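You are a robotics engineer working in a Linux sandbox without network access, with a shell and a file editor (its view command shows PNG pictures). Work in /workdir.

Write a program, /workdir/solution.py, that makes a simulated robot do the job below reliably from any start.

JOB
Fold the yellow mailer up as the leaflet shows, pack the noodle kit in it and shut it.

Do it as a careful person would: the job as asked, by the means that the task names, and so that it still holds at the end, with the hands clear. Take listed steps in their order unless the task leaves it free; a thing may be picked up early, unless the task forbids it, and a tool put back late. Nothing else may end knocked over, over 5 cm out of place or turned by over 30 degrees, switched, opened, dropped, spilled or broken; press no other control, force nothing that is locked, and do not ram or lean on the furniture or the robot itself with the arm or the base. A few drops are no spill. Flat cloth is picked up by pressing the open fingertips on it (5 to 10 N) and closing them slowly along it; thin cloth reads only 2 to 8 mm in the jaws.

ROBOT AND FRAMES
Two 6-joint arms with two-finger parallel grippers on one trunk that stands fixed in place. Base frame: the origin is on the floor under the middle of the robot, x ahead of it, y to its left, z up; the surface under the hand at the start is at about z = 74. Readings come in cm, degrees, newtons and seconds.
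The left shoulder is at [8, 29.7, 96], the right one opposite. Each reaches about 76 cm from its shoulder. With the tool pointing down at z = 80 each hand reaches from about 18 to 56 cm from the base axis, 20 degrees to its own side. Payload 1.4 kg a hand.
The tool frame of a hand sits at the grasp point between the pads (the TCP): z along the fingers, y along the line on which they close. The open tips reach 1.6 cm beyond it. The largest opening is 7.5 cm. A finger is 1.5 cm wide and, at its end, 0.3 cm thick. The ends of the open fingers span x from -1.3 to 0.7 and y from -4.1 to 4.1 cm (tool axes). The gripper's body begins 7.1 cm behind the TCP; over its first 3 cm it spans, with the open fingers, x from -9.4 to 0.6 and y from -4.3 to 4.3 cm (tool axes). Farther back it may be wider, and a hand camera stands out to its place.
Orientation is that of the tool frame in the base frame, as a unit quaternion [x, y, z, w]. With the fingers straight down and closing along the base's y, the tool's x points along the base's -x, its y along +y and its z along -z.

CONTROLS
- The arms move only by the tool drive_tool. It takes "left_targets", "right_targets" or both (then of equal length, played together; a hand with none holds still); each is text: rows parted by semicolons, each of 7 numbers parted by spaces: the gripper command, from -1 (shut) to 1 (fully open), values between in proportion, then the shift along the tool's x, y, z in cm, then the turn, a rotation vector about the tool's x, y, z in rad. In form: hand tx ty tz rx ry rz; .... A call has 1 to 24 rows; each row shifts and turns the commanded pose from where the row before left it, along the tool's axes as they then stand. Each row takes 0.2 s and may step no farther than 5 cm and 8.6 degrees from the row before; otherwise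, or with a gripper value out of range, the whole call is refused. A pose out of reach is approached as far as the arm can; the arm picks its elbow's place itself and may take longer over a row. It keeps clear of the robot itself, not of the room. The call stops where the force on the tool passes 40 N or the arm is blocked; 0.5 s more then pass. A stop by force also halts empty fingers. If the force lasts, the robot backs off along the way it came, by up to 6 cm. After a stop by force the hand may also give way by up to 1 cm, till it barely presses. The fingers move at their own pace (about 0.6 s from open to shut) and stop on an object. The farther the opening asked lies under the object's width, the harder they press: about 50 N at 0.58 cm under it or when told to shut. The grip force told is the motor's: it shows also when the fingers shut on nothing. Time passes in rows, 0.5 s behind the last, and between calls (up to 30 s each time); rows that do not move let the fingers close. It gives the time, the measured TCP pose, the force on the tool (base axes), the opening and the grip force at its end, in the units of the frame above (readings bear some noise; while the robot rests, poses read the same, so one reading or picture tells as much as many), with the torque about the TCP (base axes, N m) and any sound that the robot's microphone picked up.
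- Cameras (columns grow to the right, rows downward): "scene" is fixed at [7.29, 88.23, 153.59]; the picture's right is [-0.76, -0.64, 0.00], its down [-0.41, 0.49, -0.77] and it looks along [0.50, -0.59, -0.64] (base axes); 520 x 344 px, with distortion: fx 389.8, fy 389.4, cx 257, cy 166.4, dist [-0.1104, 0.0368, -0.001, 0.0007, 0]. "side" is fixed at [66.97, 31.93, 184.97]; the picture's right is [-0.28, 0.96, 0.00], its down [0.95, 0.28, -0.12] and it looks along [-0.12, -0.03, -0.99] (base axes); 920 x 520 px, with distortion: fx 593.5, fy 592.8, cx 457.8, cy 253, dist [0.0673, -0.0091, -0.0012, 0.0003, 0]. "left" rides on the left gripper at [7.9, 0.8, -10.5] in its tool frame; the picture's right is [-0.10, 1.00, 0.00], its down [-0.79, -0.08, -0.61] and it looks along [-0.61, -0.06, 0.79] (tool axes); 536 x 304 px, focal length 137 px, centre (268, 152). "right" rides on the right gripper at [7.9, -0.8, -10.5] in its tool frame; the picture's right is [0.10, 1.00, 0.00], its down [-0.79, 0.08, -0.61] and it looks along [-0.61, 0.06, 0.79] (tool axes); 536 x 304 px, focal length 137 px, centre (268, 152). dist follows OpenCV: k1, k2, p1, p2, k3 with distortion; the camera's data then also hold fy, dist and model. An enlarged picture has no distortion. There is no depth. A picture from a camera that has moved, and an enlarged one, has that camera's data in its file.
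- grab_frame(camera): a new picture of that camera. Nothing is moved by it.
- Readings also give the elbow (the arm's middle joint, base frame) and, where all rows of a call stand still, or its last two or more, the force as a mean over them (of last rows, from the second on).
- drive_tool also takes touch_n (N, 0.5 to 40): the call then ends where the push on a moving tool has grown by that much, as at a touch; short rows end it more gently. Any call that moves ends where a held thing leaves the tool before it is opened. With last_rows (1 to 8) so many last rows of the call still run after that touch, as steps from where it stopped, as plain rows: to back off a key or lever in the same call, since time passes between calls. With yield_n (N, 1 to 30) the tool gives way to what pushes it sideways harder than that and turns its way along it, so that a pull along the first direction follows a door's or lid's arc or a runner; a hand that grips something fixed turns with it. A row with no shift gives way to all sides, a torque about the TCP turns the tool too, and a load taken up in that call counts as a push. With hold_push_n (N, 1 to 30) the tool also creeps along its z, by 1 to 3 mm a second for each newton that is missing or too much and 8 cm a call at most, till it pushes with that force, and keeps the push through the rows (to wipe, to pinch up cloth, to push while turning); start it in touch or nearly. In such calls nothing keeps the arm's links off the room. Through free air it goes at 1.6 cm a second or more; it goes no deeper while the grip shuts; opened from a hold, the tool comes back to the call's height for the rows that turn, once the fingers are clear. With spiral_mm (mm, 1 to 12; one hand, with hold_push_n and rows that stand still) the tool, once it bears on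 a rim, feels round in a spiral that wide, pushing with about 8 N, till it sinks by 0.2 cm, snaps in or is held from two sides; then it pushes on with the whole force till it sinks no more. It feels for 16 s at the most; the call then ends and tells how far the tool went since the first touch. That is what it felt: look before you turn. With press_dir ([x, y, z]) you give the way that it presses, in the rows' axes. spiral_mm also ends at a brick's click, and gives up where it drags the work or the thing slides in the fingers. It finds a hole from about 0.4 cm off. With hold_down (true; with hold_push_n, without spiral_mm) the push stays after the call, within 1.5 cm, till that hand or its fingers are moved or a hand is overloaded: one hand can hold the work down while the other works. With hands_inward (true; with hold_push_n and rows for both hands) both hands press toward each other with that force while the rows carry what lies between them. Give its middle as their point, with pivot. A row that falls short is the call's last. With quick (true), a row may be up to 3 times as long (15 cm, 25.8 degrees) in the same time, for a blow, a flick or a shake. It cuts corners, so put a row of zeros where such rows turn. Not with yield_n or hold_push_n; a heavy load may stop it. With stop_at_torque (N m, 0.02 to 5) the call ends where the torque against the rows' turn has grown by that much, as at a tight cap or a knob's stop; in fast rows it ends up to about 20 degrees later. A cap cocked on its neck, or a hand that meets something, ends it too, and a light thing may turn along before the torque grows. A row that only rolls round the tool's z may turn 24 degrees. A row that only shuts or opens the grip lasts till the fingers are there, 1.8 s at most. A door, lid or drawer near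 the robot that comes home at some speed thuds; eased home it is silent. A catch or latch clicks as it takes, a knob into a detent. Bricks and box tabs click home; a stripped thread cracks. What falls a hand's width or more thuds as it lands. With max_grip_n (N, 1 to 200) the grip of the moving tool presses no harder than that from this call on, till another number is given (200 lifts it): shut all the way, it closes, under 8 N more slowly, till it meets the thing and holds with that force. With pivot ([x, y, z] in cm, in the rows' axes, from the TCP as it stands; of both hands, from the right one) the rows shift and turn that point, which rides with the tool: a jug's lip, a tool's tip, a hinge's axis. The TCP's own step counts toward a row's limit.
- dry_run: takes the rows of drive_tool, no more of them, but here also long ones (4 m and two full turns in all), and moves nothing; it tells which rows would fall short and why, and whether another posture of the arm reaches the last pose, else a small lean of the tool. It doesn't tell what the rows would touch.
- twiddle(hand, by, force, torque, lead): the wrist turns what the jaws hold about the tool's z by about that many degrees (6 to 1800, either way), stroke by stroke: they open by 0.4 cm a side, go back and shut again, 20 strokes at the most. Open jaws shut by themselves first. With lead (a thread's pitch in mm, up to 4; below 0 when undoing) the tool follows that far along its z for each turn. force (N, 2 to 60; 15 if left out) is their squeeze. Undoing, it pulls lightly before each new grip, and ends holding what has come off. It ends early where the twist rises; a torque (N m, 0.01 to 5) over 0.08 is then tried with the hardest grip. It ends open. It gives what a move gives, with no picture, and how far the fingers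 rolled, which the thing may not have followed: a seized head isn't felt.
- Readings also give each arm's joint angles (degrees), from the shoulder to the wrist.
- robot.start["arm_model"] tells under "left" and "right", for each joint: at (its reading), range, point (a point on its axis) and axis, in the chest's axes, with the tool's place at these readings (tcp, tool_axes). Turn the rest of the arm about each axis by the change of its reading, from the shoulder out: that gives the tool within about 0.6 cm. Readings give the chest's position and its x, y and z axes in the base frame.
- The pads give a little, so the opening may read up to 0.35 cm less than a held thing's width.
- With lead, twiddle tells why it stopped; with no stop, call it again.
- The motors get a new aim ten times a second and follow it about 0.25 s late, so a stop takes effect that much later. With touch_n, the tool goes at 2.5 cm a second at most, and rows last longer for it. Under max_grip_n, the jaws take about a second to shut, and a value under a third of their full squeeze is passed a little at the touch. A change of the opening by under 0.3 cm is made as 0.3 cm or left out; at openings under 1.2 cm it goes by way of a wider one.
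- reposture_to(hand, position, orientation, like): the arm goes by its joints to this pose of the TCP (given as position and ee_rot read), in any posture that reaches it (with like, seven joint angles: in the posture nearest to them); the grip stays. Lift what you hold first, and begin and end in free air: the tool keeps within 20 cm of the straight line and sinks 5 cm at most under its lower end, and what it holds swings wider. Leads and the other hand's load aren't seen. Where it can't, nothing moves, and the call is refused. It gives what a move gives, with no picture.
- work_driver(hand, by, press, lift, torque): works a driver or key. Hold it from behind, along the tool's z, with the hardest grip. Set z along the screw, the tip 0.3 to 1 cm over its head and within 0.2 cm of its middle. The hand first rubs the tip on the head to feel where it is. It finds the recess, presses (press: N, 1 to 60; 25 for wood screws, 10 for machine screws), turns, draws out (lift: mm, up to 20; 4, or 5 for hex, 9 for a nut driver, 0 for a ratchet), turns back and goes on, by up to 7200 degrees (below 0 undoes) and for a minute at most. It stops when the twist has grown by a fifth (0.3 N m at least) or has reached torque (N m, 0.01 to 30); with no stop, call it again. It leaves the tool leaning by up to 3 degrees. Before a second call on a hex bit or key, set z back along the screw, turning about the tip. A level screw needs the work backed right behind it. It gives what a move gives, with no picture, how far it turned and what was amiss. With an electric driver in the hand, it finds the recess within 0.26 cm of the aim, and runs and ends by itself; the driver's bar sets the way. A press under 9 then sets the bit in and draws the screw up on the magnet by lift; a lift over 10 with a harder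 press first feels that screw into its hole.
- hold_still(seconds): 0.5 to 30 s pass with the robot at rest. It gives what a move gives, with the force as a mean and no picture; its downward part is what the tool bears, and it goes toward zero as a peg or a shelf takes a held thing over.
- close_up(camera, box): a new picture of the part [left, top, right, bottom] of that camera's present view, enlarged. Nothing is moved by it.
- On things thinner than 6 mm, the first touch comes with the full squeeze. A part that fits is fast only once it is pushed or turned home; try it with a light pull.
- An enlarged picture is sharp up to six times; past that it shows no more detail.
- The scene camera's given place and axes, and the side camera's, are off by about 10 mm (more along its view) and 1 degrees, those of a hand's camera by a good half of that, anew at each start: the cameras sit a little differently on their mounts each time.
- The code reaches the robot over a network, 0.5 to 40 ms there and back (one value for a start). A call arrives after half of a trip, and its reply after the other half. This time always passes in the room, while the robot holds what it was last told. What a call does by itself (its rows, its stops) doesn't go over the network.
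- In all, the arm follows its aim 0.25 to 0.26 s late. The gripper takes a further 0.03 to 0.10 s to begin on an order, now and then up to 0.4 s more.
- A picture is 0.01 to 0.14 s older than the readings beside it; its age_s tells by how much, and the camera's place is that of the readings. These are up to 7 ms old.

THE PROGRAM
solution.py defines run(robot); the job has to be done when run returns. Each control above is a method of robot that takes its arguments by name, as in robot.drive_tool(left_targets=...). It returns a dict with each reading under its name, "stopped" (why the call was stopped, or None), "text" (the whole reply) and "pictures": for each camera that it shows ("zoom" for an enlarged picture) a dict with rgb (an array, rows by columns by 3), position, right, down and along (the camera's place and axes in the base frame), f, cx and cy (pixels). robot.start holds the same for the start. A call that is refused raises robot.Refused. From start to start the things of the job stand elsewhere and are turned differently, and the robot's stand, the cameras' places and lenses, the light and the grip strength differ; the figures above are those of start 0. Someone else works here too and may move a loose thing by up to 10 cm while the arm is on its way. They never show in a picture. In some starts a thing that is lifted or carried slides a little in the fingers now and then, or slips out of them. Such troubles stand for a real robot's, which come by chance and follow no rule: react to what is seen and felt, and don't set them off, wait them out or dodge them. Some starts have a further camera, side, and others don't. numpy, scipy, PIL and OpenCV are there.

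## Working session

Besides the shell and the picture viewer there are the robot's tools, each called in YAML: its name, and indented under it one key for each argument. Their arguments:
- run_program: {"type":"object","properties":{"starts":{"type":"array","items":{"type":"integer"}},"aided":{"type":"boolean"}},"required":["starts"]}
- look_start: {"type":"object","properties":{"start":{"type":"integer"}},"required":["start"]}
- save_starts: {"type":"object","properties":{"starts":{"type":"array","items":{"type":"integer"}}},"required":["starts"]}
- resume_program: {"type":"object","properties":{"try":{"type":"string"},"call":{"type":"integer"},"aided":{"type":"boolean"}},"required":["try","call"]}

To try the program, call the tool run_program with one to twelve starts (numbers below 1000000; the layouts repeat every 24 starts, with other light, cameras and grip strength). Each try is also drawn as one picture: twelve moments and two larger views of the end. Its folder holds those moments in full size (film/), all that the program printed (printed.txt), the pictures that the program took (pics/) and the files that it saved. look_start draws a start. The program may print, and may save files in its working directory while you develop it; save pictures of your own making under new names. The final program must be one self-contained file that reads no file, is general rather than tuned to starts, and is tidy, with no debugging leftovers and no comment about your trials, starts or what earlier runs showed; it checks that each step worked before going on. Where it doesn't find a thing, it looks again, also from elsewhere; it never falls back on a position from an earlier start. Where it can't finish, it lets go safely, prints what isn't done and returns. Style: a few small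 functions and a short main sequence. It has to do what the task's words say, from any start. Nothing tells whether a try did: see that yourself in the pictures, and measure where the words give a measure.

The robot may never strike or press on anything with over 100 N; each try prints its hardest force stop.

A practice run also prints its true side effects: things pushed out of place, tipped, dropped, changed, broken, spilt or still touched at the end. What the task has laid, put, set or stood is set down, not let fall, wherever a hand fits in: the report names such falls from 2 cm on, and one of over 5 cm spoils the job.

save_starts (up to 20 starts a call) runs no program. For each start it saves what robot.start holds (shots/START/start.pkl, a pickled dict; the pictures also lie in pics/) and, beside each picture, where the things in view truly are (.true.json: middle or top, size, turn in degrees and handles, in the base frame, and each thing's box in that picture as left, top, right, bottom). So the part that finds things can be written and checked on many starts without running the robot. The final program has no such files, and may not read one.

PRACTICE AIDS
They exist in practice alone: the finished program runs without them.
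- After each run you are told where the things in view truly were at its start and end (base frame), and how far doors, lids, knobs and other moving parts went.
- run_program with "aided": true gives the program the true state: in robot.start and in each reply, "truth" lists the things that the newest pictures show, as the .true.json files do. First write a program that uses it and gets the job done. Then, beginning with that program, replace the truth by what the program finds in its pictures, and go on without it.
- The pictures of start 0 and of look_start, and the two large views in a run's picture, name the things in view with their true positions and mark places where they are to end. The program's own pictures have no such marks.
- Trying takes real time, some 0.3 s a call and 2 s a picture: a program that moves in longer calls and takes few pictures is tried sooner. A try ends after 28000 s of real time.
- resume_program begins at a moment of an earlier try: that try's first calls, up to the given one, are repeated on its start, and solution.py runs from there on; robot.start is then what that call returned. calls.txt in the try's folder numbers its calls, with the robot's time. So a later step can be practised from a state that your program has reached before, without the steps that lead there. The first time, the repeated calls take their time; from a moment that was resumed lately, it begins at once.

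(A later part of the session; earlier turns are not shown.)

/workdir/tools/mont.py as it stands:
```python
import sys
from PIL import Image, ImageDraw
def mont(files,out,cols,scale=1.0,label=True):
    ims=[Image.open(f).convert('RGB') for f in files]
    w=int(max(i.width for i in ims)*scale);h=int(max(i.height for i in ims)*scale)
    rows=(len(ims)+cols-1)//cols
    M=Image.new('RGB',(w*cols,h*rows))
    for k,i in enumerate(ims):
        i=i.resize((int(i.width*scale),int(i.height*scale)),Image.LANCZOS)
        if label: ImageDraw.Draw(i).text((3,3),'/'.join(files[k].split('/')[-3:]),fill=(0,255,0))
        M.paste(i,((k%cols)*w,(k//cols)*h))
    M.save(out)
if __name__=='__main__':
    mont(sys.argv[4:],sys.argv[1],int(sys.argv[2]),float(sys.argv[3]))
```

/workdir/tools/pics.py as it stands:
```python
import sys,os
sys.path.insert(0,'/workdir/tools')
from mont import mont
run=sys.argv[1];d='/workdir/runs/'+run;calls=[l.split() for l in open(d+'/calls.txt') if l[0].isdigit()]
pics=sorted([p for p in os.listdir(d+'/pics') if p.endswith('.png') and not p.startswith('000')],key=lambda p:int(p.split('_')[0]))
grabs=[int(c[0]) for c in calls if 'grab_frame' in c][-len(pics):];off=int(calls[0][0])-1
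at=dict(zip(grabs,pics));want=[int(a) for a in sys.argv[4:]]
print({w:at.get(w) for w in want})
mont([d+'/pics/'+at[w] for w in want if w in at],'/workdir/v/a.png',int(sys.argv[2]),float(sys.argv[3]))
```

```bash
cd /workdir; W=170 tools/logs.sh 158 'SLIP|trouble|TROUBLE|Traceback|!#.*(leant|force|thud|blocked)' | head -60; cat src/motion.py
```

```text
### runs/158_start10
SLIP at 9.70
  trouble, kit goes back: injected slip
The noodle kit is packed and the mailer is shut.
### runs/158_start16
SLIP at 6.00
  trouble, kit goes back: injected slip
  !#574 stopped in row 3 (right hand): the force on the tool changed by as much as was asked; the commanded pose now lies on the row's line, as far along as the tool got
The noodle kit is packed and the mailer is shut.
### runs/158_start18
  !#264  the right forearm leant on something, up to 4 N
SLIP at 13.20
  trouble, kit goes back: injected slip
The noodle kit is packed and the mailer is shut.
### runs/158_start2
SLIP at 17.50
  trouble, kit goes back: injected slip
The noodle kit is packed and the mailer is shut.
### runs/158_start32
SLIP at 16.30
  trouble, kit goes back: injected slip
The noodle kit is packed and the mailer is shut.
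### runs/158_start38
  !#267  the right forearm leant on something, up to 6 N
SLIP at 9.00
  trouble, kit goes back: injected slip
The noodle kit is packed and the mailer is shut.
### runs/158_start69
SLIP at 17.50
  trouble, kit goes back: injected slip
The noodle kit is packed and the mailer is shut.
### runs/158_start7
SLIP at 16.20
  trouble, kit goes back: injected slip
The noodle kit is packed and the mailer is shut.
import re
from contextlib import contextmanager, suppress
from functools import partial
from itertools import cycle, islice, product

import cv2
import numpy as np
from scipy.optimize import least_squares, minimize
from scipy.spatial.transform import Rotation

HANDS = ('left', 'right')
UP = np.array([0., 0., 1.])
TABLE_Z = 74.


class Trouble(Exception):
    """A step that could not be done."""


def vec(*values):
    return np.array(values, float)


def unit(v):
    return v / np.linalg.norm(v)


def sin(degrees):
    return np.sin(np.radians(degrees))


def cos(degrees):
    return np.cos(np.radians(degrees))


def wrap(degrees):
    return (degrees + 180) % 360 - 180


def rotation(radians):
    return cv2.Rodrigues(np.asarray(radians, float))[0]


def turn(axis, degrees):
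    return rotation(np.radians(degrees) * unit(np.asarray(axis, float)))


def turn_between(first, second):
    """The rotation vector from one orientation to another, in the axes of the first."""
    return Rotation.from_matrix(first.T @ second).as_rotvec()


def other(hand):
    return HANDS[hand == 'left']


def tool_axes(camera_side, lean=(0, 0, 0)):
    """A tool that points down, then leans so that the wrist goes the way of lean, by its length in degrees."""
    x = unit(vec(camera_side[0], camera_side[1], 0))
    return rotation(np.radians(np.cross(UP, lean))) @ np.stack([x, np.cross(-UP, x), -UP], 1)


# ---- The arm: a pose is (place of the fingertips' end, orientation) ----

SHOULDER = {'left': vec(6, 30, 96), 'right': vec(6, -30, 96)}
UPPER_ARM, FOREARM, ELBOW_BEND, WRIST = 26.4, 25.23, np.radians(13.75), 7.39
WRIST_TO_TIP, TCP_TO_TIP = vec(4.38, 0, 18.25), vec(0, 0, 1.6)
WIDEST = 7.5
JOINT_LOW = np.radians([-140, -88, 33, -88, -88, -118])
JOINT_HIGH = np.radians([140, 118, 175, 88, 88, 118])
JOINT_STIFFNESS = vec(28000, 28000, 28000, 2200, 1800, 1000)


def forward(hand, q):
    """The pose at these joint angles, and how the fingertips move with each joint."""
    swing = rotation(q[0] * UP)
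    shoulder = SHOULDER[hand] + 2 * swing[:, 0]
    elbow = shoulder + UPPER_ARM * swing @ vec(np.sin(q[1]), 0, np.cos(q[1]))
    fore = q[1] + q[2] - ELBOW_BEND
    pitch_joint = elbow + FOREARM * swing @ vec(np.sin(fore), 0, np.cos(fore))
    pitched = swing @ rotation([0, q[1:4].sum(), 0])
    wrist = pitch_joint + WRIST * pitched[:, 2]
    axes = pitched @ rotation([q[4], 0, 0]) @ rotation([0, 0, q[5]])
    tip = wrist + axes @ WRIST_TO_TIP
    points = np.array([SHOULDER[hand], shoulder, elbow, pitch_joint, wrist, wrist])
    hinges = np.array([UP] + 3 * [swing[:, 1]] + [pitched[:, 0], axes[:, 2]])
    return (tip, axes), np.cross(hinges, tip - points)


def joints(hand, pose):
    """The joint angles of a pose; beyond the arm's length the elbow comes out below its range."""
    wrist = pose[0] - pose[1] @ WRIST_TO_TIP - SHOULDER[hand]
    swing = np.arctan2(wrist[1], wrist[0])
    axes = rotation(-swing * UP) @ pose[1]
    pitch = np.arctan2(axes[0, 2], axes[2, 2]) % (2 * np.pi)
    out = np.hypot(*wrist[:2]) - 2 - WRIST * np.sin(pitch)
    up = wrist[2] - WRIST * np.cos(pitch)
    bend = np.arccos(np.clip((out ** 2 + up ** 2 - UPPER_ARM ** 2 - FOREARM ** 2) / (2 * UPPER_ARM * FOREARM), -1, 1))
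    lift = np.arctan2(out, up) - np.arctan2(FOREARM * np.sin(bend), UPPER_ARM + FOREARM * np.cos(bend))
    elbow = bend + ELBOW_BEND
    return vec(swing, lift, elbow, pitch - lift - elbow,
               np.arcsin(np.clip(-axes[1, 2], -1, 1)), np.arctan2(axes[1, 0], axes[1, 1]))


REST_RATES = {hand: forward(hand, joints(hand, (SHOULDER[hand] + (24, 0, -6), tool_axes((-1, 0)))))[1] for hand in HANDS}


def slack(hand, pose):
    """Degrees by which the pose keeps off the nearest joint limit."""
    q = joints(hand, pose)
    return np.degrees(min((q - JOINT_LOW).min(), (JOINT_HIGH - q).min()))


def nearest_reach(hand, pose):
    """The pose itself or, where a joint would pass its limit, one that turns the tool as little as keeps the fingertips there."""
    if slack(hand, pose) > 3:
        return pose

    def misses(q):
        tip, axes = forward(hand, q)[0]
        return np.r_[tip - pose[0], 2 * turn_between(axes, pose[1])]

    start = np.clip(joints(hand, pose), JOINT_LOW + .06, JOINT_HIGH - .06)
    return forward(hand, least_squares(misses, start, bounds=(JOINT_LOW + .05, JOINT_HIGH - .05)).x)[0]


def corrected(hand, pose, errors):
    """Where a pose that the motors tell truly lies. The errors are six of the joints and a shift of the fingertips."""
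    tip, axes = forward(hand, joints(hand, pose) + errors[:6])[0]
    return tip + errors[6:9] - errors[:6] @ REST_RATES[hand], axes


def for_motors(hand, pose, errors):
    """The pose to ask of the motors."""
    tip = pose[0] - errors[6:9] + errors[:6] @ REST_RATES[hand]
    q = joints(hand, (tip, pose[1]))
    reached, axes = forward(hand, q - errors[:6])[0]
    return nearest_reach(hand, (reached + tip - forward(hand, q)[0][0], axes))


def loaded(hand, pose, force):
    """The aim with which the soft arm stands at a pose while it exerts a force there."""
    q = joints(hand, pose)
    return forward(hand, q + forward(hand, q)[1] @ force / JOINT_STIFFNESS)[0]


def lifted(pose, height):
    return pose[0] + height * UP, pose[1]


def backed(pose, depth):
    return pose[0] - depth * pose[1][:, 2], pose[1]


def swung(pose, point, axis, degrees):
    spin = turn(axis, degrees)
    return point + spin @ (pose[0] - point), spin @ pose[1]


def relative(pose, base):
    return (pose[0] - base[0]) @ base[1], base[1].T @ pose[1]


def combined(base, pose):
    return base[0] + base[1] @ pose[0], base[1] @ pose[1]


def blend(first, second, share):
    return (first[0] + share * (second[0] - first[0]),
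            first[1] @ rotation(share * turn_between(first[1], second[1])))


def row_text(first, second):
    grip = np.clip(2 * second[2] / WIDEST - 1, -1, 1)
    shift = first[1].T @ (second[0] - second[1] @ TCP_TO_TIP - first[0]) + TCP_TO_TIP
    return ' '.join('%.5f' % v for v in (grip, *shift, *turn_between(first[1], second[1])))


def in_rows(starts, paths, step):
    """Cuts the hands' paths into rows of (fingertips, orientation, opening), leg by leg together."""
    rows = {hand: [starts[hand]] for hand in paths}
    for leg in range(max(map(len, paths.values()))):
        ends = {hand: (rows[hand][-1], (*path[min(leg, len(path) - 1)], rows[hand][-1][2])) for hand, path in paths.items()}
        count = int(np.ceil(max(max(np.linalg.norm(b[0] - a[0]) / step, 1, abs(b[2] - a[2]) / step,
                                    np.linalg.norm(turn_between(a[1], b[1])) / .11) for a, b in ends.values())))
        for hand, (a, b) in ends.items():
            rows[hand] += [(*nearest_reach(hand, blend(a, b, share)), a[2] + share * (b[2] - a[2]))
                           for share in np.arange(1, count + 1) / count]
    return rows


class Arms:
    """Both arms, driven to true poses once their errors are known."""

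    def __init__(self, robot):
        self.robot, self.reply, self.clicks = robot, robot.start, 0
        self.errors = {name: np.zeros(15) for name in (*HANDS, 'scene')}
        self.command = {hand: self.reading(hand) for hand in HANDS}
        self.gap = {hand: WIDEST if self.width(hand) > 4 else 0. for hand in HANDS}

    def call(self, control, **arguments):
        try:
            reply = getattr(self.robot, control)(**arguments)
        except self.robot.Refused as refusal:
            raise Trouble(f'the robot refused: {refusal}') from refusal
        self.clicks += sum(line.count('click') for line in reply['text'].splitlines() if 'heard' in line)
        if 'left_position' in reply:
            self.reply = reply
            if reply['stopped']:
                self.command = {hand: self.reading(hand) for hand in HANDS}
        return reply

    def reading(self, hand):
        axes = Rotation.from_quat(self.reply[hand + '_ee_rot']).as_matrix()
        return self.reply[hand + '_position'] + axes @ TCP_TO_TIP, axes

    def pose(self, hand):
        return corrected(hand, self.reading(hand), self.errors[hand])

    def aim(self, hand):
        return corrected(hand, self.command[hand], self.errors[hand])

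    def lag(self, hand):
        """How far the fingertips are kept from their aim."""
        return self.aim(hand)[0] - self.pose(hand)[0]

    def force(self, hand):
        return vec(*self.reply[hand + '_ft_force'])

    def width(self, hand):
        return self.reply[hand + '_gripper_width']

    def wait(self, seconds):
        self.call('hold_still', seconds=seconds)

    def move(self, hand, poses, step=3., **options):
        self.move_both({hand: poses}, step, **options)

    def push(self, hand, poses, step, **options):
        """Moves from pose to pose against no more than card's spring."""
        for pose in poses:
            self.move(hand, [pose], step, **options)
            if VERBOSE: angles(self, 'push', hands=[hand], cam=hand)  #dev
            if np.linalg.norm(self.lag(hand)) > 2.2:
                angles(self, 'CAUGHT', hands=HANDS, cam=hand)  #dev
                raise Trouble('a hand got caught')

    def follow(self, hand, poses, step, **options):
        """Pushes so, but aims beyond each pose by as much as the soft arm trailed at the one before."""
        for pose in poses:
            self.push(hand, [(pose[0] + np.clip(self.lag(hand), -1.3, 1.3), *pose[1:])], step, **options)

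    def lower(self, hand, pose):
        """Goes to a pose slowly. Tells whether it got there before it touched something."""
        with suppress(Trouble):
            self.move(hand, [pose], step=.5, touch_n=12)
            return True
        return False

    def move_both(self, paths, step=3., **options):
        """Drives each hand through its poses; a third entry of a pose is the jaws' opening."""
        if any(pose[0][2] < TABLE_Z + 2 and slack(hand, pose) < -4 for hand, path in paths.items() for pose in path):
            raise Trouble('a place on the table is out of reach')
        self.drive({hand: [(*for_motors(hand, pose, self.errors[hand]), *pose[2:]) for pose in path]
                    for hand, path in paths.items()}, step, options)

    def drive(self, paths, step, options):
        """Plays the rows. They go on where card slides out of the jaws, but not where a load does."""
        rows = in_rows({hand: (*self.command[hand], self.gap[hand]) for hand in paths}, paths, step)
        total = min(map(len, rows.values())) - 1
        for first in range(0, total, 24):
            last = min(total, first + 24)
            targets = {hand + '_targets': ';'.join(row_text(*rows[hand][k:k + 2]) for k in range(first, last)) for hand in paths}
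            wanted = {**self.command, **{hand: rows[hand][last][:2] for hand in paths}}
            laden = any(rows[hand][first][2] == 0 and 3 < self.width(hand) < 6.5 for hand in paths)
            reply = self.call('drive_tool', **targets, **options)
            self.gap.update({hand: rows[hand][last][2] for hand in paths})
            if reply['stopped']:
                if laden or 'left the tool' not in reply['stopped']:
                    raise Trouble('a move was cut short: ' + reply['stopped'])
                row = re.search(r'row (\d+)', reply['stopped'])
                row = first + int(row[1]) if row else last
                return self.drive({hand: rows[hand][row:] if hand in paths else [wanted[hand]] for hand in HANDS}, step, options)
            self.command = wanted
            short = re.search(r'out of reach.*?row (\d+).*?short by ([\d.]+) cm', reply['text'])
            if short:
                for hand in paths:
                    self.command_afresh(hand)
                if float(short[2]) > 2:
                    raise Trouble('a place is out of reach')
                rest = {hand: rows[hand][first + int(short[1]) + 1:] for hand in paths}
                return self.drive(rest, step, options) if all(rest.values()) else None

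    def command_afresh(self, hand):
        """Makes the command known again after a call that ended elsewhere than it was told."""
        self.command[hand] = self.reading(hand)
        with suppress(Trouble):
            self.call('reposture_to', hand=hand, position=list(self.reply[hand + '_position']),
                      orientation=list(self.reply[hand + '_ee_rot']), like=list(self.reply[hand + '_joint angles']))

    def route(self, hand, pose, height):
        """Poses that lead up to a height, across by the joints, and down to a pose."""
        ends = [nearest_reach(hand, (vec(*tip[:2], max(tip[2], TABLE_Z + height)), axes)) for tip, axes in (self.aim(hand), pose[:2])]
        first, last = (joints(hand, end) for end in ends)
        across = [forward(hand, first + share * (last - first))[0] for share in np.linspace(0, 1, 7)]
        return [(vec(*tip[:2], max(tip[2], TABLE_Z + height)), axes) for tip, axes in across] + [pose]

    def travel(self, poses, height=10.):
        self.move_both({hand: self.route(hand, pose, height) for hand, pose in poses.items()}, step=4.)

    def feel_down(self, poses):
        """Lowers hands from about a centimetre above a surface until they touch it. Gives the poses of touch."""
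        self.move_both({hand: [pose] for hand, pose in poses.items()}, step=1.5)
        free = {hand: self.force(hand) for hand in poses}
        touch = {}
        for depth in np.arange(.3, 3.1, .3):
            self.move_both({hand: [lifted(pose, -depth)] for hand, pose in poses.items() if hand not in touch})
            for hand in set(poses) - set(touch):
                if (self.force(hand) - free[hand])[2] > 3.5:
                    touch[hand] = (vec(*poses[hand][0][:2], self.pose(hand)[0][2]), poses[hand][1])
            if len(touch) == len(poses):
                return touch
        raise Trouble('there was nothing to touch under the hand')
```

```bash
cd /workdir; cat src/frame.py src/looks.py
```

```text
class Frame:
    """Where a thing lies on the table. The mailer's x runs along its base and its y toward the lid."""

    def __init__(self, x, y, yaw):
        self.place, self.yaw, self.axes = vec(x, y, TABLE_Z), yaw, turn(UP, yaw)
        self.x, self.y, self.pose = self.axes[:, 0], self.axes[:, 1], (self.place, self.axes)

    def at(self, x, y, z=0.):
        return self.place + self.axes @ vec(x, y, z)

    def local(self, point):
        return (point - self.place) @ self.axes

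    def carry(self, faces):
        return [face @ self.axes.T + self.place for face in faces]

    def toward(self, goal, share):
        return Frame(*(self.place + share * (goal.place - self.place))[:2], self.yaw + share * wrap(goal.yaw - self.yaw))


# ---- Looking ----

OVER_LID = 27.
SWINGS = 0, 30, 15


def toward_shoulder(hand, point):
    return unit((SHOULDER[hand] - point) * (1, 1, 0))


def leaning(hand, poses_at, least=0):
    """The poses at the least lean of the tool with which the hand reaches all of them, or comes nearest to it."""
    return poses_at(max(range(least, 61, 5), key=lambda lean: min(16, *(slack(hand, pose) for pose in poses_at(lean)))))


def take_view(arms, camera):
    picture = arms.call('grab_frame', camera=camera)['pictures'][camera]
    return View(camera, picture, arms.reading(camera) if camera in HANDS else None, arms.errors[camera])


def stand_by(arms, hands=HANDS, swing=0):
    """Takes hands aside, to where their cameras look in on the work."""
    def pose(side):
        out = vec(-sin(swing), -side * cos(swing), 0)
        return vec(45, 0, TABLE_Z + 19) + 23 * out, tool_axes(turn(UP, -20 * side) @ out, 40 * out), WIDEST

    poses = {hand: pose(SIDE[hand]) for hand in hands if np.linalg.norm(arms.aim(hand)[0] - pose(SIDE[hand])[0]) > .5}
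    if poses:
        arms.travel(poses, OVER_LID)
    for hand in poses:
        if np.linalg.norm(arms.lag(hand)) > .6:
            note('  afresh', hand, arms.lag(hand))  #dev
            arms.command_afresh(hand)


def survey_poses(hand, target, count=12):
    """Poses from which a hand's camera sees a place, as unlike in their joints as can be."""
    dice, side, poses = np.random.default_rng(0), -SIDE[hand], []
    for x, y, z, roll, lean, way in dice.uniform((30, -10, 10, 0, 0, 0), (47, 24, 16, 360, 62, 360), (4000, 6)):
        tip, axes = vec(x, side * y, TABLE_Z + z), tool_axes((cos(roll), sin(roll)), lean * vec(cos(way), sin(way), 0))
        camera, gaze, wrist = tip + axes @ (7.9, 0, -12.1), axes @ (-.61, 0, .79), tip - axes @ WRIST_TO_TIP
        if (camera[2] > TABLE_Z + 14 and gaze[2] < -.35 and gaze @ unit(target - camera) > .6 and wrist[0] > 24
                and side * wrist[1] > -8 and slack(hand, (tip, axes)) > 8):
            poses.append((tip, axes))
    angles, chosen = np.array([joints(hand, pose) for pose in poses]), [0]
    while len(chosen) < count:
        chosen.append(np.linalg.norm(angles[:, None] - angles[chosen], axis=2).min(1).argmax())
    return [poses[k] for k in sorted(chosen, key=lambda k: angles[k, 5])]


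def search_mailer(views, folds):
    return search(views, 'yellow', mailer_faces(folds), np.arange(26, 67, 2.5), np.arange(-25, 51, 2.5), range(0, 360, 10))


def calibrate(arms):
    """Looks at the flat blank from many poses, which tells the errors of the arms and cameras. Gives the blank's frame."""
    for swing in SWINGS:
        stand_by(arms, swing=swing)
        views = [take_view(arms, camera) for camera in ('scene', *HANDS)]
        frame = search_mailer(views, {})
        for hand in HANDS:
            arms.travel({other(hand): (vec(25, 42 * SIDE[hand], TABLE_Z + 18), tool_axes((-1, 0)))}, 14)
            for pose in survey_poses(hand, frame.at(0, 6)):
                arms.travel({hand: pose}, 13)
                views.append(take_view(arms, hand))
        errors, frame, share = fit_errors(views, search_mailer(views, {}))
        note('calibrated', share, *[np.r_[np.degrees(errors[h][:6]), errors[h][6:12]].round(1) for h in HANDS])  #dev
        if share > .75:
            arms.errors = errors
            return frame
    raise Trouble('the flat mailer was not found')


class Mailer:
    """Where the mailer lies and how far its creases are folded."""

    def __init__(self, arms, frame):
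        self.arms, self.frame, self.folds = arms, frame, {}

    def look(self, expected=None, hands=HANDS):
        """Finds the mailer anew; expected tells of the creases that have been worked on since the last look."""
        for swing in SWINGS:
            stand_by(self.arms, hands, swing)
            views = [take_view(self.arms, camera) for camera in ('scene', *hands)]
            if (self.match(views, self.frame, expected or {})
                    or self.match(views, search_mailer(views, {**self.folds, **(expected or {})}), expected or {})):
                return self.frame
        raise Trouble('the mailer is not to be made out')

    def match(self, views, frame, expected):
        folds = {**self.folds, **expected}

        def faces(place, changes):
            return Frame(*place).carry(mailer_faces({**folds, **changes}))

        def likeness(name, angle):
            shape = faces(place, {name: angle})
            return (cover(views, 'yellow', shape) + 2 * sum(view.inner_edges(shape) for view in views)
                    - (1 if 'wing' in name else 5) * min(30, abs(angle - expected[name])))

        place = *frame.place[:2], frame.yaw
        for _ in range(2):
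            for name in expected:
                folds[name] = max(range(-30, 116, 5), key=lambda angle: likeness(name, angle))
            place = climb(lambda trial: cover(views, 'yellow', faces(trial, {})), place, (1.5, 1.5, 6))
        values, share = fit(views, 'yellow', lambda v: Frame(*v[:3]).carry(mailer_faces(dict(zip(folds, v[3:])))),
                            (*place, *folds.values()), (1, 1, 3) + (2,) * len(folds), (7, 4, 3))
        compare(self.arms, values, folds, share);keep(self, views, expected)  #dev
        if share > .7:
            self.frame, self.folds = Frame(*values[:3]), dict(zip(folds, values[3:]))
        return share > .7


def match_kit(views, guess, steps, least=.35):
    """The kit's pose, if the views show the least share of its red top near a guess.
    The guess is shifted, pitched and turned by about the given steps."""
    def pose(values):
        return combined(guess, (values[:3], rotation(np.radians((0, *values[3:])))))

    def faces(values, half):
        place, axes = combined(pose(values), (np.zeros(3), turn(UP, half)))
        return [face @ axes.T + place for face in kit_faces()]

    def likeness(values, half):
        *red, stripe = faces(values, half)
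        return cover(views, 'red', red) + cover(views, 'stripe', [stripe])

    fits = [(climb(partial(likeness, half=half), np.zeros(5), steps), half) for half in (0, 180)]
    values, half = max(fits, key=lambda found: likeness(*found))
    top = faces(values, half)[:1]
    area = sum((view.drawn(top, 'red') & view.plain).sum() for view in views)
    compare_kit(pose(values), values, cover(views, 'red', top), area, abs(likeness(*fits[0]) - likeness(*fits[1])))  #dev
    return pose(values) if cover(views, 'red', top) > 100 + least * area else None


def look_at_kit(arms, spot):
    """Looks at a place from two sides with the right hand."""
    views = []
    for swing, height in (40, OVER_LID), (-40, 12):
        side = turn(UP, swing) @ toward_shoulder('right', spot)
        poses_at = lambda lean: [backed((spot + 2 * UP, tool_axes(side, 12 * side + lean * toward_shoulder('right', spot))), 16)]
        arms.travel({'right': leaning('right', poses_at)[0]}, height)
        views.append(take_view(arms, 'right'))
    return views


def is_propped(kit):
    """Whether the kit lies as it would on a wall of the tray."""
    height, rise = kit[0][2] - TABLE_Z, KIT_LENGTH / 2 * abs(kit[1][2, 0])
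    return height - rise > -1.5 and 5.2 < height + rise < 15


def spot_kit(views, middle, span):
    """The kit's pose, if the views show it within a span of a place, propped up or lying flat."""
    def found(pitch, steps):
        rest = vec(0, KIT_STRIPE * KIT_WIDTH / 2, KIT_LENGTH / 2 * sin(pitch)), turn((0, 1, 0), pitch)
        top = kit_faces()[0] @ rest[1].T + rest[0][2] * UP
        near = search(views, 'red', [top], *(at + np.arange(-span, span, 1.5) for at in middle[:2]), range(0, 360 if pitch else 180, 12))
        return match_kit(views, combined(near.pose, rest), steps)

    keep_kit(views, middle, span)  #dev
    kit = found(30, (2, 2, 1, 8, 10))
    return kit if kit and is_propped(kit) else found(0, (2, 2, 0, 0, 10))


def find_kit(arms, spot):
    """Finds the kit from close by: near the place where it should be, or else anywhere on the table."""
    for place in (spot, vec(45, -25, TABLE_Z), vec(65, -22, TABLE_Z), vec(38, -5, TABLE_Z)):
        views = look_at_kit(arms, place)
        kit = spot_kit(views, place, 15) or spot_kit(views + [take_view(arms, 'scene'), take_view(arms, 'left')], (52, -10), 33)
        for _ in range(3):
            if kit is None:
                break
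            if np.linalg.norm((kit[0] - place)[:2]) < 6:
                return kit
            place = kit[0]
            kit = spot_kit(look_at_kit(arms, place), place, 15)
    raise Trouble('the noodle kit was not found')
```

```bash
cd /workdir; cat src/vision.py
```

```text
# ---- What the things look like ----

def both_sides(outline):
    return outline + [(-x, y) for x, y in outline[::-1]]


def both_ends(outline):
    return outline + [(x, -y) for x, y in outline[::-1]]


def blank_panels():
    """Each panel of the flat blank as (the panel that it hangs on, a point of its crease, its way out, its outline)."""
    panels = {
        'base': (None, (0, 6.6), (0, -1), both_sides([(10.59, -6.6), (10.59, 6.6)])),
        'front': ('base', (0, -6.6), (0, -1), both_sides([(.4, -11.85), (.9, -12.3), (1.05, -12.82), (10.34, -12.82), (10.34, -6.6)])),
        'back': ('base', (0, 6.6), (0, 1), both_sides([(10.34, 6.6), (10.34, 12.82)])),
        'lid': ('back', (0, 12.82), (0, 1), both_sides([(9.76, 12.82), (9.76, 25.77)])),
        'tuck': ('lid', (0, 25.77), (0, 1), both_sides([(9.3, 25.77), (9.3, 29.3), (8.7, 30.7), (7.3, 31.32)]))}
    ear = [(10.34, 6.84), (16.1, 6.84), (16.45, 7.17), (16.45, 11.1), (14.04, 12.39), (10.34, 12.68)]
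    wing = [(9.76, 13), (10.4, 13.1), (11.4, 13.6), (12.88, 15), (14.04, 16.65), (15.06, 18.47), (15.06, 23.32), (9.76, 25.25)]
    for hand, side in SIDE.items():
        for name, parent, outline in [
                ('front ear', 'front', [(x, -y) for x, y in ear]), ('back ear', 'back', ear), ('wing', 'lid', wing),
                ('side', 'base', both_ends([(10.59, 6.7), (16.77, 6.7)])),
                ('rim', hand + ' side', both_ends([(16.77, 6.42), (17.26, 6.42)])),
                ('liner', hand + ' rim', both_ends([(17.26, 6.42), (23.2, 6.1)]))]:
            outline = [(side * x, y) for x, y in outline]
            panels[f'{hand} {name}'] = parent, outline[0], (side, 0), outline
    return panels


def rim_points(corners):
    """Points about a centimetre apart round a polygon; its corners are among them."""
    return np.concatenate([np.linspace(a, b, int(np.linalg.norm(b - a)) + 1, endpoint=False)
                           for a, b in zip(corners, np.roll(corners, -1, 0))])


SIDE = {'left': -1, 'right': 1}
PANELS = blank_panels()
RIMS = {name: rim_points(np.array([(x, y, 0.) for x, y in panel[3]])) for name, panel in PANELS.items()}


def mailer_faces(folds):
    """The mailer's panels in its own frame, with the creases folded by the given degrees.
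    While the back crease is only a little bent, the lid lies flat and the base stands off the table."""
    folds = {**folds, 'base': folds['back'] if 0 < folds.get('back', 0) < 25 else 0}
    placed = {None: (np.eye(3), .1 * UP)}
    for name, (parent, (x, y), (dx, dy), _) in PANELS.items():
        axes, shift = placed[parent]
        folded = axes @ turn((dy, -dx, 0), folds.get(name, 0))
        placed[name] = folded, shift + (axes - folded) @ vec(x, y, 0)
    return [RIMS[name] @ placed[name][0].T + placed[name][1] for name in PANELS]


KIT_LENGTH, KIT_WIDTH, KIT_HEIGHT, KIT_STRIPE = 17., 5.6, 3.8, .25


def kit_faces():
    """The red of the kit's top and long sides and the pale stripe on its top, each running anticlockwise as seen from outside."""
    x, y, z = KIT_LENGTH / 2, KIT_WIDTH / 2, KIT_HEIGHT
    near, low = KIT_STRIPE * KIT_WIDTH - y, KIT_STRIPE * KIT_HEIGHT
    return [rim_points(np.array(corners)) for corners in (
        [(-x, near, z), (x, near, z), (x, y, z), (-x, y, z)],
        [(-x, -y, low), (x, -y, low), (x, -y, z), (-x, -y, z)], [(x, y, low), (-x, y, low), (-x, y, z), (x, y, z)],
        [(-x, -y, z), (x, -y, z), (x, near, z), (-x, near, z)])]


class View:
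    """A picture with its camera."""

    def __init__(self, name, picture, reading, errors):
        self.name, self.picture, self.reading = name, picture, reading
        self.correct(errors)
        self.rgb = cv2.GaussianBlur(picture['rgb'].astype(np.float32), (0, 0), .7)
        red, green, blue = np.moveaxis(self.rgb + 2, 2, 0)
        self.yellow = (green > 1.7 * blue) & (red < 1.8 * green) & (green > 25)
        printed = ((red > 1.6 * green) & (green < 1.7 * blue) & (red > 35)).astype(np.uint8)
        printed = cv2.morphologyEx(printed, cv2.MORPH_CLOSE, np.ones((3, 3)))
        self.red = np.zeros(printed.shape, np.uint8)
        for patch in cv2.findContours(printed, cv2.RETR_EXTERNAL, cv2.CHAIN_APPROX_SIMPLE)[0]:
            cv2.fillConvexPoly(self.red, cv2.convexHull(patch), 1)
        self.red = self.red > 0
        light, slope = blue / np.percentile(blue, 85), np.hypot(*np.gradient(np.log(red + green + 16)))
        self.plain = (light > .3) | self.yellow | self.red
        pale = np.clip(2.5 * light - .8, 0, 1) * ~(self.yellow | self.red)
        lettered = cv2.blur(pale * np.clip(slope / .04, 0, 1), (3, 3))
        proof = {'yellow': 1.6 * self.yellow - .6 * self.plain, 'red': self.red - .6 * (pale + self.yellow), 'stripe': 2 * lettered - .5}
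        self.proof = {colour: image.astype(np.float32) for colour, image in proof.items()}
        inner = cv2.erode(self.yellow.astype(np.uint8), np.ones((3, 3))) > 0
        grain = np.median(slope[inner]) if inner.any() else 1
        self.relief = inner * (np.clip((slope - grain) / (grain + .025), 0, 1) - .25)

    def correct(self, errors):
        """Puts the camera where it truly is; the last six errors are those of its mount."""
        place, axes = vec(*self.picture['position']), np.stack([self.picture[key] for key in ('right', 'down', 'along')], 1)
        if self.name in HANDS:
            tip, tool = corrected(self.name, self.reading, errors)
            spin = tool @ self.reading[1].T
            place, axes = tip + spin @ (place - self.reading[0]), spin @ axes
        self.place, self.axes = place + axes @ errors[9:12], axes @ rotation(errors[12:])

    def pixels(self, points):
        picture = self.picture
        local = (points - self.place) @ self.axes
        x, y = np.moveaxis(np.clip(local[..., :2] / np.maximum(local[..., 2:], .5), -9, 9), -1, 0)
        k1, k2, p1, p2, _ = picture.get('dist', np.zeros(5))
        square = np.minimum(x * x + y * y, 2)
        scale = 1 + k1 * square + k2 * square ** 2
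        x, y = x * scale + 2 * p1 * x * y + p2 * (square + 2 * x * x), y * scale + 2 * p2 * x * y + p1 * (square + 2 * y * y)
        return np.stack([picture['cx'] - .5 + picture['f'] * x, picture['cy'] - .5 + picture.get('fy', picture['f']) * y], -1)

    def sample(self, image, pixels):
        """An image's values at pixels given as a table; 0 outside the picture."""
        return cv2.remap(image.astype(np.float32), pixels.astype(np.float32), None, cv2.INTER_LINEAR)

    def drawn(self, faces, colour):
        """The pixels that the faces cover; the kit's show from outside only."""
        mask = np.zeros(self.yellow.shape, np.uint8)
        for face in faces:
            corners = np.round(16 * self.pixels(face)).astype(np.int32)
            if colour == 'yellow' or cv2.contourArea(corners, oriented=True) < 0:
                cv2.fillPoly(mask, [corners], 1, shift=4)
        return mask

    def inner_edges(self, faces):
        """How well the rims of the faces that are in sight fall on changes of shade within the yellow."""
        rims = np.zeros(self.yellow.shape, np.uint8)
        for face in sorted(faces, key=lambda face: -np.linalg.norm(face.mean(0) - self.place)):
            corners = [np.round(16 * self.pixels(face)).astype(np.int32)]
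            cv2.fillPoly(rims, corners, 0, shift=4)
            cv2.polylines(rims, corners, True, 1, 2, shift=4)
        return self.relief[rims > 0].sum()

    def outline(self, faces, colour, reach):
        """Looks for the colour's edge across the faces' silhouette. Gives the numbers of the points that have one,
        their normals and where it lies, and how many points should have one."""
        rims = [self.pixels(face) for face in faces]
        points = np.concatenate(rims)
        along = np.concatenate([np.roll(rim, -1, 0) - np.roll(rim, 1, 0) for rim in rims])
        normals = along[:, ::-1] * (1, -1) / (np.linalg.norm(along, axis=1, keepdims=True) + 1e-9)
        across = lambda offsets: points[:, None] + normals[:, None] * offsets[:, None]
        covered = self.sample(self.drawn(faces, colour), across(vec(-3.5, -2, 2, 3.5))).reshape(-1, 2, 2).mean(2)
        normals *= np.sign(covered[:, :1] - covered[:, 1:])
        silhouette = np.abs(covered[:, 0] - covered[:, 1]) > .9
        offsets = np.arange(-reach - 2, reach + 2.1, .5)
        tint = self.rgb @ {'yellow': vec(0, 1, -1), 'red': vec(1, -1.3, 0)}[colour]
        proof, tint = (self.sample(image, across(offsets)) for image in (self.proof[colour], tint))
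        drop = np.clip(tint[:, 3:-5] - tint[:, 5:-3], 0, None) * (proof[:, :-8] > .4) * (proof[:, 8:] < -.3)
        offsets = offsets[4:-4]
        peak = offsets[np.argmax(drop / (1 + (offsets / reach) ** 2), 1)]
        weight = drop ** 2 * (np.abs(offsets - peak[:, None]) < 1.6)
        found = np.flatnonzero(silhouette & (weight.sum(1) > 0))
        shift = weight[found] @ offsets / weight[found].sum(1)
        in_sight = self.sample(self.plain, across(np.arange(-3., 4))).min(1) > .5
        return found, normals[found], points[found] + shift[:, None] * normals[found], (silhouette & in_sight).sum()


def fit(views, colour, arrange, guess, spread, reaches=(14, 9, 5, 3, 3)):
    """Finds the values with which the silhouettes of the faces that arrange gives lie on the colour's edges.
    Gives the values and the share of the silhouettes that agrees."""
    guess = values = vec(*guess)
    for reach in reaches:
        faces = arrange(values)
        edges = [view.outline(faces, colour, reach) for view in views]

        def misses(trial):
            points = np.concatenate(arrange(trial))
            return np.concatenate([((view.pixels(points[found]) - spots) * normals).sum(1)
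                                   for view, (found, normals, spots, _) in zip(views, edges)])

        def costs(trial):
            miss, scale = misses(trial), reach / 4
            return np.r_[np.sign(miss) * scale * np.sqrt(np.log1p((miss / scale) ** 2)), (trial - guess) / spread]

        values = least_squares(costs, values, x_scale=spread, max_nfev=6).x
    return values, (np.abs(misses(values)) < 1.8).sum() / max(30, sum(edge[3] for edge in edges))


def search(views, colour, faces, xs, ys, yaws):
    """The best of a grid of frames for the faces, by how much of them falls on their colour."""
    points = np.concatenate([face.mean(0) + share * (face[start::2 * len(faces) // 4 + 1] - face.mean(0)) for face in faces
                             for start, share in ((0, .9), (4, .5))])
    places = np.array([(x, y, TABLE_Z) for x in xs for y in ys])
    scores = [sum(view.sample(view.proof[colour], view.pixels(places[:, None] + points @ turn(UP, yaw).T)).mean(1)
                  for view in views) for yaw in yaws]
    yaw, place = np.unravel_index(np.argmax(scores), np.shape(scores))
    return Frame(*places[place, :2], yaws[yaw])


def cover(views, colour, faces):
    """Grows with each pixel of their colour that the faces cover and falls with each of another."""
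    return sum(cv2.sumElems(view.proof[colour] * view.drawn(faces, colour))[0] for view in views)


def climb(score, guess, steps):
    """The values near a guess that score best."""
    values = vec(*guess)
    for size in (1, .5, .2):
        simplex = np.vstack([values, values + size * np.diag(steps)])
        values = minimize(lambda v: -score(v), values, method='Nelder-Mead', options=dict(initial_simplex=simplex, xatol=.03, fatol=3)).x
    return values


ARM_SPREAD = np.r_[np.radians([1, 1, 1, 4, 2, 2]), .3, .3, .3, .8, .5, .9, np.radians([.5, .5, .5])]
SCENE_SPREAD = np.r_[1, 1, 2, np.radians([1, 1, 1])]


def fit_errors(views, frame):
    """Finds the errors of both arms and their cameras and of the scene camera from views of the flat blank.
    Gives them, the blank's frame and the share of its silhouettes that agrees."""
    flat = mailer_faces({})

    def errors(values):
        return {'left': values[3:18], 'right': values[18:33], 'scene': np.r_[np.zeros(9), values[33:]]}

    def arrange(values):
        for view in views:
            view.correct(errors(values)[view.name])
        return Frame(*values[:3]).carry(flat)

    spread = np.r_[9, 9, 20, ARM_SPREAD, ARM_SPREAD, SCENE_SPREAD] / 6
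    values, share = fit(views, 'yellow', arrange, np.r_[frame.place[:2], frame.yaw, np.zeros(36)], spread, (25, 18, 12, 8, 5, 4))
    return errors(values), Frame(*values[:3]), share
```

```bash
cd /workdir; grep -n -B12 -A8 "forearm" runs/158_start18/log.txt | cut -c1-200; echo ------; grep -n -B12 -A8 "forearm" runs/158_start38/log.txt | cut -c1-200; echo; grep -l "leant" runs/1[3-5]*/log.txt runs/1[3-5]*/calls.txt runs/1[3-5]*/printed.txt 2>/dev/null | head -30; sed -n '255,272p' runs/158_start18/calls.txt | cut -c1-220
```

```text
37-#194 LOOK 0.92 (40.4 0.8 356) err(0.0 0.0 0.3)
38-touch left 0.37
39-#211 pried 45 3 2.5 table -0.20: M(40.5 2.3 -4 42) ba=42 fr=12  | r(2.8 -9.0 13.4) lag(0.3 2.7 -0.1) F(-1 -8 5)
40-#216 under: M(40.4 0.8 -4 13) ba=13 fr=1  | r(3.2 -9.9 1.3) lag(0.4 0.1 -0.1) F(-0 1 1)
41-touch left 0.71
42-#226 swept: M(41.1 0.8 -3 0) fr=63  | r(2.4 -8.6 3.4) lag(0.3 0.6 0.7) F(-0 -4 -2)
43-#233 LOOK 0.93 (41.0 0.9 357) err(-0.1 -0.1 0.0) ba=14/14 fr=28/28
44-== raise @233 t=424
45-touch right 0.07
46-#245 under: fr=28  | l(-0.1 29.8 0.7) lag(-0.1 -0.0 0.5) F(1 2 -1)
47-#256 swept: ba=128  | l(0.1 4.4 3.4) lag(-0.2 0.0 0.3) F(1 2 2)
48-#263 over 144 tip 143: LBea=-25 RBea=-25 ba=148 li=-5  | l(0.2 3.4 2.4) lag(-0.2 -0.2 0.1) F(-1 3 8)
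49:  !#264  the right forearm leant on something, up to 4 N
50-#269 LOOK 0.91 (41.1 0.9 357) err(0.1 0.1 -0.1) ba=89/88 LBea=-14/-12 RBea=-14/-12
51-== back @269 t=499
52-touch left 0.85
53-#277 under: M(41.5 1.5 -3 0) LBea=-12 RBea=-12 ba=87 li=1  | r(2.8 -11.9 1.4) lag(0.3 0.1 -0.2) F(0 -0 0)
54-#281 swept: fr=104  | r(2.9 -5.9 3.5) lag(0.2 0.5 0.4) F(-1 -3 -1)
55-#288 over 144 tip 141: fr=137  | r(2.9 -4.0 2.5) lag(0.2 0.3 0.1) F(-0 -2 2)
56-#295 LOOK 1.03 (41.6 1.6 357) err(-0.0 0.0 -0.0) fr=80/81
57-== front @295 t=567
------
37-#195 LOOK 0.93 (40.6 1.0 358) err(-0.1 0.3 -0.3)
38-touch left 0.38
39-#213 pried 45 3 2.5 table -0.12: M(40.6 2.1 -2 41) ba=41 fr=14  | r(2.8 -8.9 13.4) lag(0.2 2.9 -0.1) F(0 -7 5)
40-#218 under: M(40.6 0.6 -2 14) ba=14 fr=1  | r(3.2 -9.5 1.4) lag(0.2 0.0 -0.2) F(-1 0 1)
41-touch left 0.64
42-#229 swept: M(41.1 0.6 -2 0) fr=68  | r(2.8 -8.1 3.3) lag(0.2 0.5 0.8) F(0 -2 -5)
43-#236 LOOK 0.84 (41.0 0.9 358) err(-0.1 0.1 0.0) ba=14/14 fr=29/31
44-== raise @236 t=431
45-touch right 0.21
46-#247 under: fr=30  | l(-0.2 30.0 0.8) lag(0.1 -0.1 0.4) F(0 1 -0)
47-#258 swept: ba=126  | l(-0.0 4.6 3.5) lag(-0.1 -0.1 0.2) F(-0 2 1)
48-#266 over 146 tip 143: LBea=-25 RBea=-25 ba=148 li=-4  | l(-0.1 3.4 2.5) lag(-0.1 -0.3 -0.0) F(-1 4 6)
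49:  !#267  the right forearm leant on something, up to 6 N
50-#272 LOOK 0.88 (41.0 0.9 358) err(-0.0 0.2 0.1) ba=85/88 LBea=-11/-12 RBea=-11/-12
51-== back @272 t=505
52-touch left 0.74
53-#281 under: M(41.3 1.0 -2 0) LBea=-11 RBea=-11 ba=87 li=1  | r(2.9 -11.4 1.3) lag(0.3 -0.1 -0.1) F(-0 -1 2)
54-#285 swept: fr=113  | r(3.0 -5.3 3.7) lag(0.1 0.4 0.2) F(-1 -2 1)
55-#293 over 146 tip 142: LFea=-10 RFea=-10 fr=143  | r(2.9 -3.5 2.5) lag(0.2 0.3 -0.1) F(0 -3 3)
56-#300 LOOK 0.99 (41.3 1.2 358) err(-0.1 0.2 0.1) fr=80/85
57-== front @300 t=573

runs/136_start0/log.txt
runs/140_start9/log.txt
runs/145_start14/log.txt
runs/146_start14/log.txt
runs/146_start27/log.txt
runs/146_start30/log.txt
runs/147_start43/log.txt
runs/149_start23/log.txt
runs/150_start9/log.txt
runs/153_start20/log.txt
runs/155_start49/log.txt
runs/158_start18/log.txt
runs/158_start38/log.txt
255 458.3 s drive_tool
256 458.3 s grab_frame
257 459.7 s drive_tool
258 460.4 s drive_tool
259 461.2 s drive_tool
260 461.9 s drive_tool
261 462.6 s drive_tool
262 488.2 s hold_still
263 488.2 s grab_frame
264 492.4 s drive_tool
265 494.1 s drive_tool
266 498.6 s drive_tool
267 498.7 s grab_frame
268 498.7 s grab_frame
269 498.8 s grab_frame
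270 507.3 s drive_tool
271 508.5 s drive_tool
272 509.6 s drive_tool
```

```bash
cd /workdir; grep -H "leant" runs/1[3-5]*/log.txt | cut -c1-200; python3 tools/pics.py 158_start38 2 1 266 258 2>&1 | tail -2; ls runs/158_start38/pics | sed -n 1,400p | grep -E "^(25[0-9]|26[0-9]|27[0-2])"
```

```text
runs/136_start0/log.txt:  !#599  right hand out of reach, approached as far as the arm can: row 12 (row 12: the arm would meet the other arm; short by 0.2 cm and 4.0 degrees) the right forearm leant o
runs/136_start0/log.txt:  !#600  the right forearm leant on something, up to 4 N
runs/136_start0/log.txt:  !#601  right hand out of reach, approached as far as the arm can: row 5 (row 5: the arm would meet the other arm; short by 0.3 cm and 4.0 degrees) the right forearm leant on 
runs/136_start0/log.txt:  !#602  the right forearm leant on something, up to 7 N
runs/136_start0/log.txt:  !#603  right hand out of reach, approached as far as the arm can: row 2 (row 2: the arm would meet the other arm; short by 0.8 cm and 6.0 degrees) the right forearm leant on 
runs/136_start0/log.txt:  !#604  the right forearm leant on something, up to 12 N
runs/136_start0/log.txt:  !#605  right hand out of reach, approached as far as the arm can: row 2 (row 2: the arm would meet the other arm; short by 1.0 cm and 5.0 degrees) the right forearm leant on 
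runs/136_start0/log.txt:  !#606  the right forearm leant on something, up to 8 N
runs/136_start0/log.txt:  !#607  right hand out of reach, approached as far as the arm can: row 2 (row 2: the arm would meet the other arm; short by 1.1 cm and 5.0 degrees) the right forearm leant on 
runs/136_start0/log.txt:  !#608  the right forearm leant on something, up to 8 N
runs/136_start0/log.txt:  !#609  right hand out of reach, approached as far as the arm can: row 1 (row 1: the arm would meet the other arm; short by 1.4 cm and 4.0 degrees) the right forearm leant on 
runs/136_start0/log.txt:  !#610  the right forearm leant on something, up to 10 N
runs/140_start9/log.txt:  !#274  the right forearm leant on something, up to 6 N
runs/145_start14/log.txt:  !#617  the right forearm leant on something, up to 11 N
runs/146_start14/log.txt:  !#272  the right forearm leant on something, up to 4 N
runs/146_start27/log.txt:  !#240  the right forearm leant on something, up to 5 N
runs/146_start30/log.txt:  !#237  the right forearm leant on something, up to 5 N
runs/147_start43/log.txt:  !#243  the right forearm leant on something, up to 7 N
runs/149_start23/log.txt:  !#314  the right forearm leant on something, up to 4 N
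runs/150_start9/log.txt:  !#219  the right forearm leant on something, up to 5 N
runs/153_start20/log.txt:  !#99  the right forearm leant on something, up to 6 N
runs/153_start20/log.txt:  !#100 stopped in row 8 (right hand): the force on the tool changed by as much as was asked; the commanded pose now lies on the row's line, as far along as the tool got the r
runs/153_start20/log.txt:  !#101  the right forearm leant on something, up to 4 N
runs/153_start20/log.txt:  !#107  the right forearm leant on something, up to 5 N
runs/155_start49/log.txt:  !#78  the right forearm leant on something, up to 8 N
runs/155_start49/log.txt:  !#79 stopped in row 7 (right hand): the force on the tool changed by as much as was asked; the commanded pose now lies on the row's line, as far along as the tool got the ri
runs/155_start49/log.txt:  !#80  the right forearm leant on something, up to 4 N
runs/155_start49/log.txt:  !#127  the right forearm leant on something, up to 5 N
runs/158_start18/log.txt:  !#264  the right forearm leant on something, up to 4 N
runs/158_start38/log.txt:  !#267  the right forearm leant on something, up to 6 N
{266: '300_side.png', 258: '291_side.png'}
260_side.json
260_side.png
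266_scene.json
266_scene.png
267_left.json
267_left.png
268_right.json
268_right.png
```

```bash
cd /workdir; ls runs/158_start38/pics | grep png | awk -F_ '{print $1"_"$2}' | tr '\n' ' ' | cut -c1-1500; echo; cat tools/pics.py; sed -n '262,270p' runs/158_start38/calls.txt
```

```text
000_left.png 000_right.png 000_scene.png 000_side.png 003_scene.png 004_left.png 005_right.png 011_left.png 013_left.png 016_left.png 018_left.png 021_left.png 023_left.png 026_left.png 028_left.png 031_left.png 033_left.png 036_left.png 038_left.png 045_right.png 047_right.png 050_right.png 052_right.png 055_right.png 057_right.png 060_right.png 062_right.png 066_right.png 068_right.png 071_right.png 073_right.png 077_right.png 080_right.png 085_side.png 091_right.png 094_right.png 097_scene.png 098_left.png 099_right.png 111_side.png 116_scene.png 117_left.png 118_right.png 130_side.png 135_scene.png 136_left.png 137_right.png 149_side.png 152_scene.png 153_left.png 154_right.png 166_side.png 169_scene.png 170_left.png 171_right.png 183_side.png 186_scene.png 187_left.png 188_right.png 201_side.png 204_scene.png 205_left.png 206_right.png 219_side.png 222_scene.png 223_left.png 224_right.png 243_side.png 249_side.png 260_side.png 266_scene.png 267_left.png 268_right.png 279_side.png 291_side.png 300_side.png 304_scene.png 305_left.png 306_right.png 315_side.png 319_side.png 329_side.png 334_scene.png 335_left.png 336_right.png 342_scene.png 343_right.png 358_side.png 373_side.png 379_scene.png 380_left.png 381_right.png 386_scene.png 387_left.png 401_side.png 417_side.png 422_scene.png 423_left.png 424_right.png 429_scene.png 430_left.png 434_side.png 441_side.png 446_scene.png 447_left.png 448_right.png 453_scene.png 454_right.png 458_side.png 465_side.png 470_scene.png 47

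import sys,os
sys.path.insert(0,'/workdir/tools')
from mont import mont
run=sys.argv[1];d='/workdir/runs/'+run;calls=[l.split() for l in open(d+'/calls.txt') if l[0].isdigit()]
pics=sorted([p for p in os.listdir(d+'/pics') if p.endswith('.png') and not p.startswith('000')],key=lambda p:int(p.split('_')[0]))
grabs=[int(c[0]) for c in calls if 'grab_frame' in c][-len(pics):];off=int(calls[0][0])-1
at=dict(zip(grabs,pics));want=[int(a) for a in sys.argv[4:]]
print({w:at.get(w) for w in want})
mont([d+'/pics/'+at[w] for w in want if w in at],'/workdir/v/a.png',int(sys.argv[2]),float(sys.argv[3]))
262 467.9 s drive_tool
263 468.7 s drive_tool
264 469.4 s drive_tool
265 494.9 s hold_still
266 494.9 s grab_frame
267 498.6 s drive_tool
268 500.4 s drive_tool
269 504.9 s drive_tool
270 504.9 s grab_frame
```

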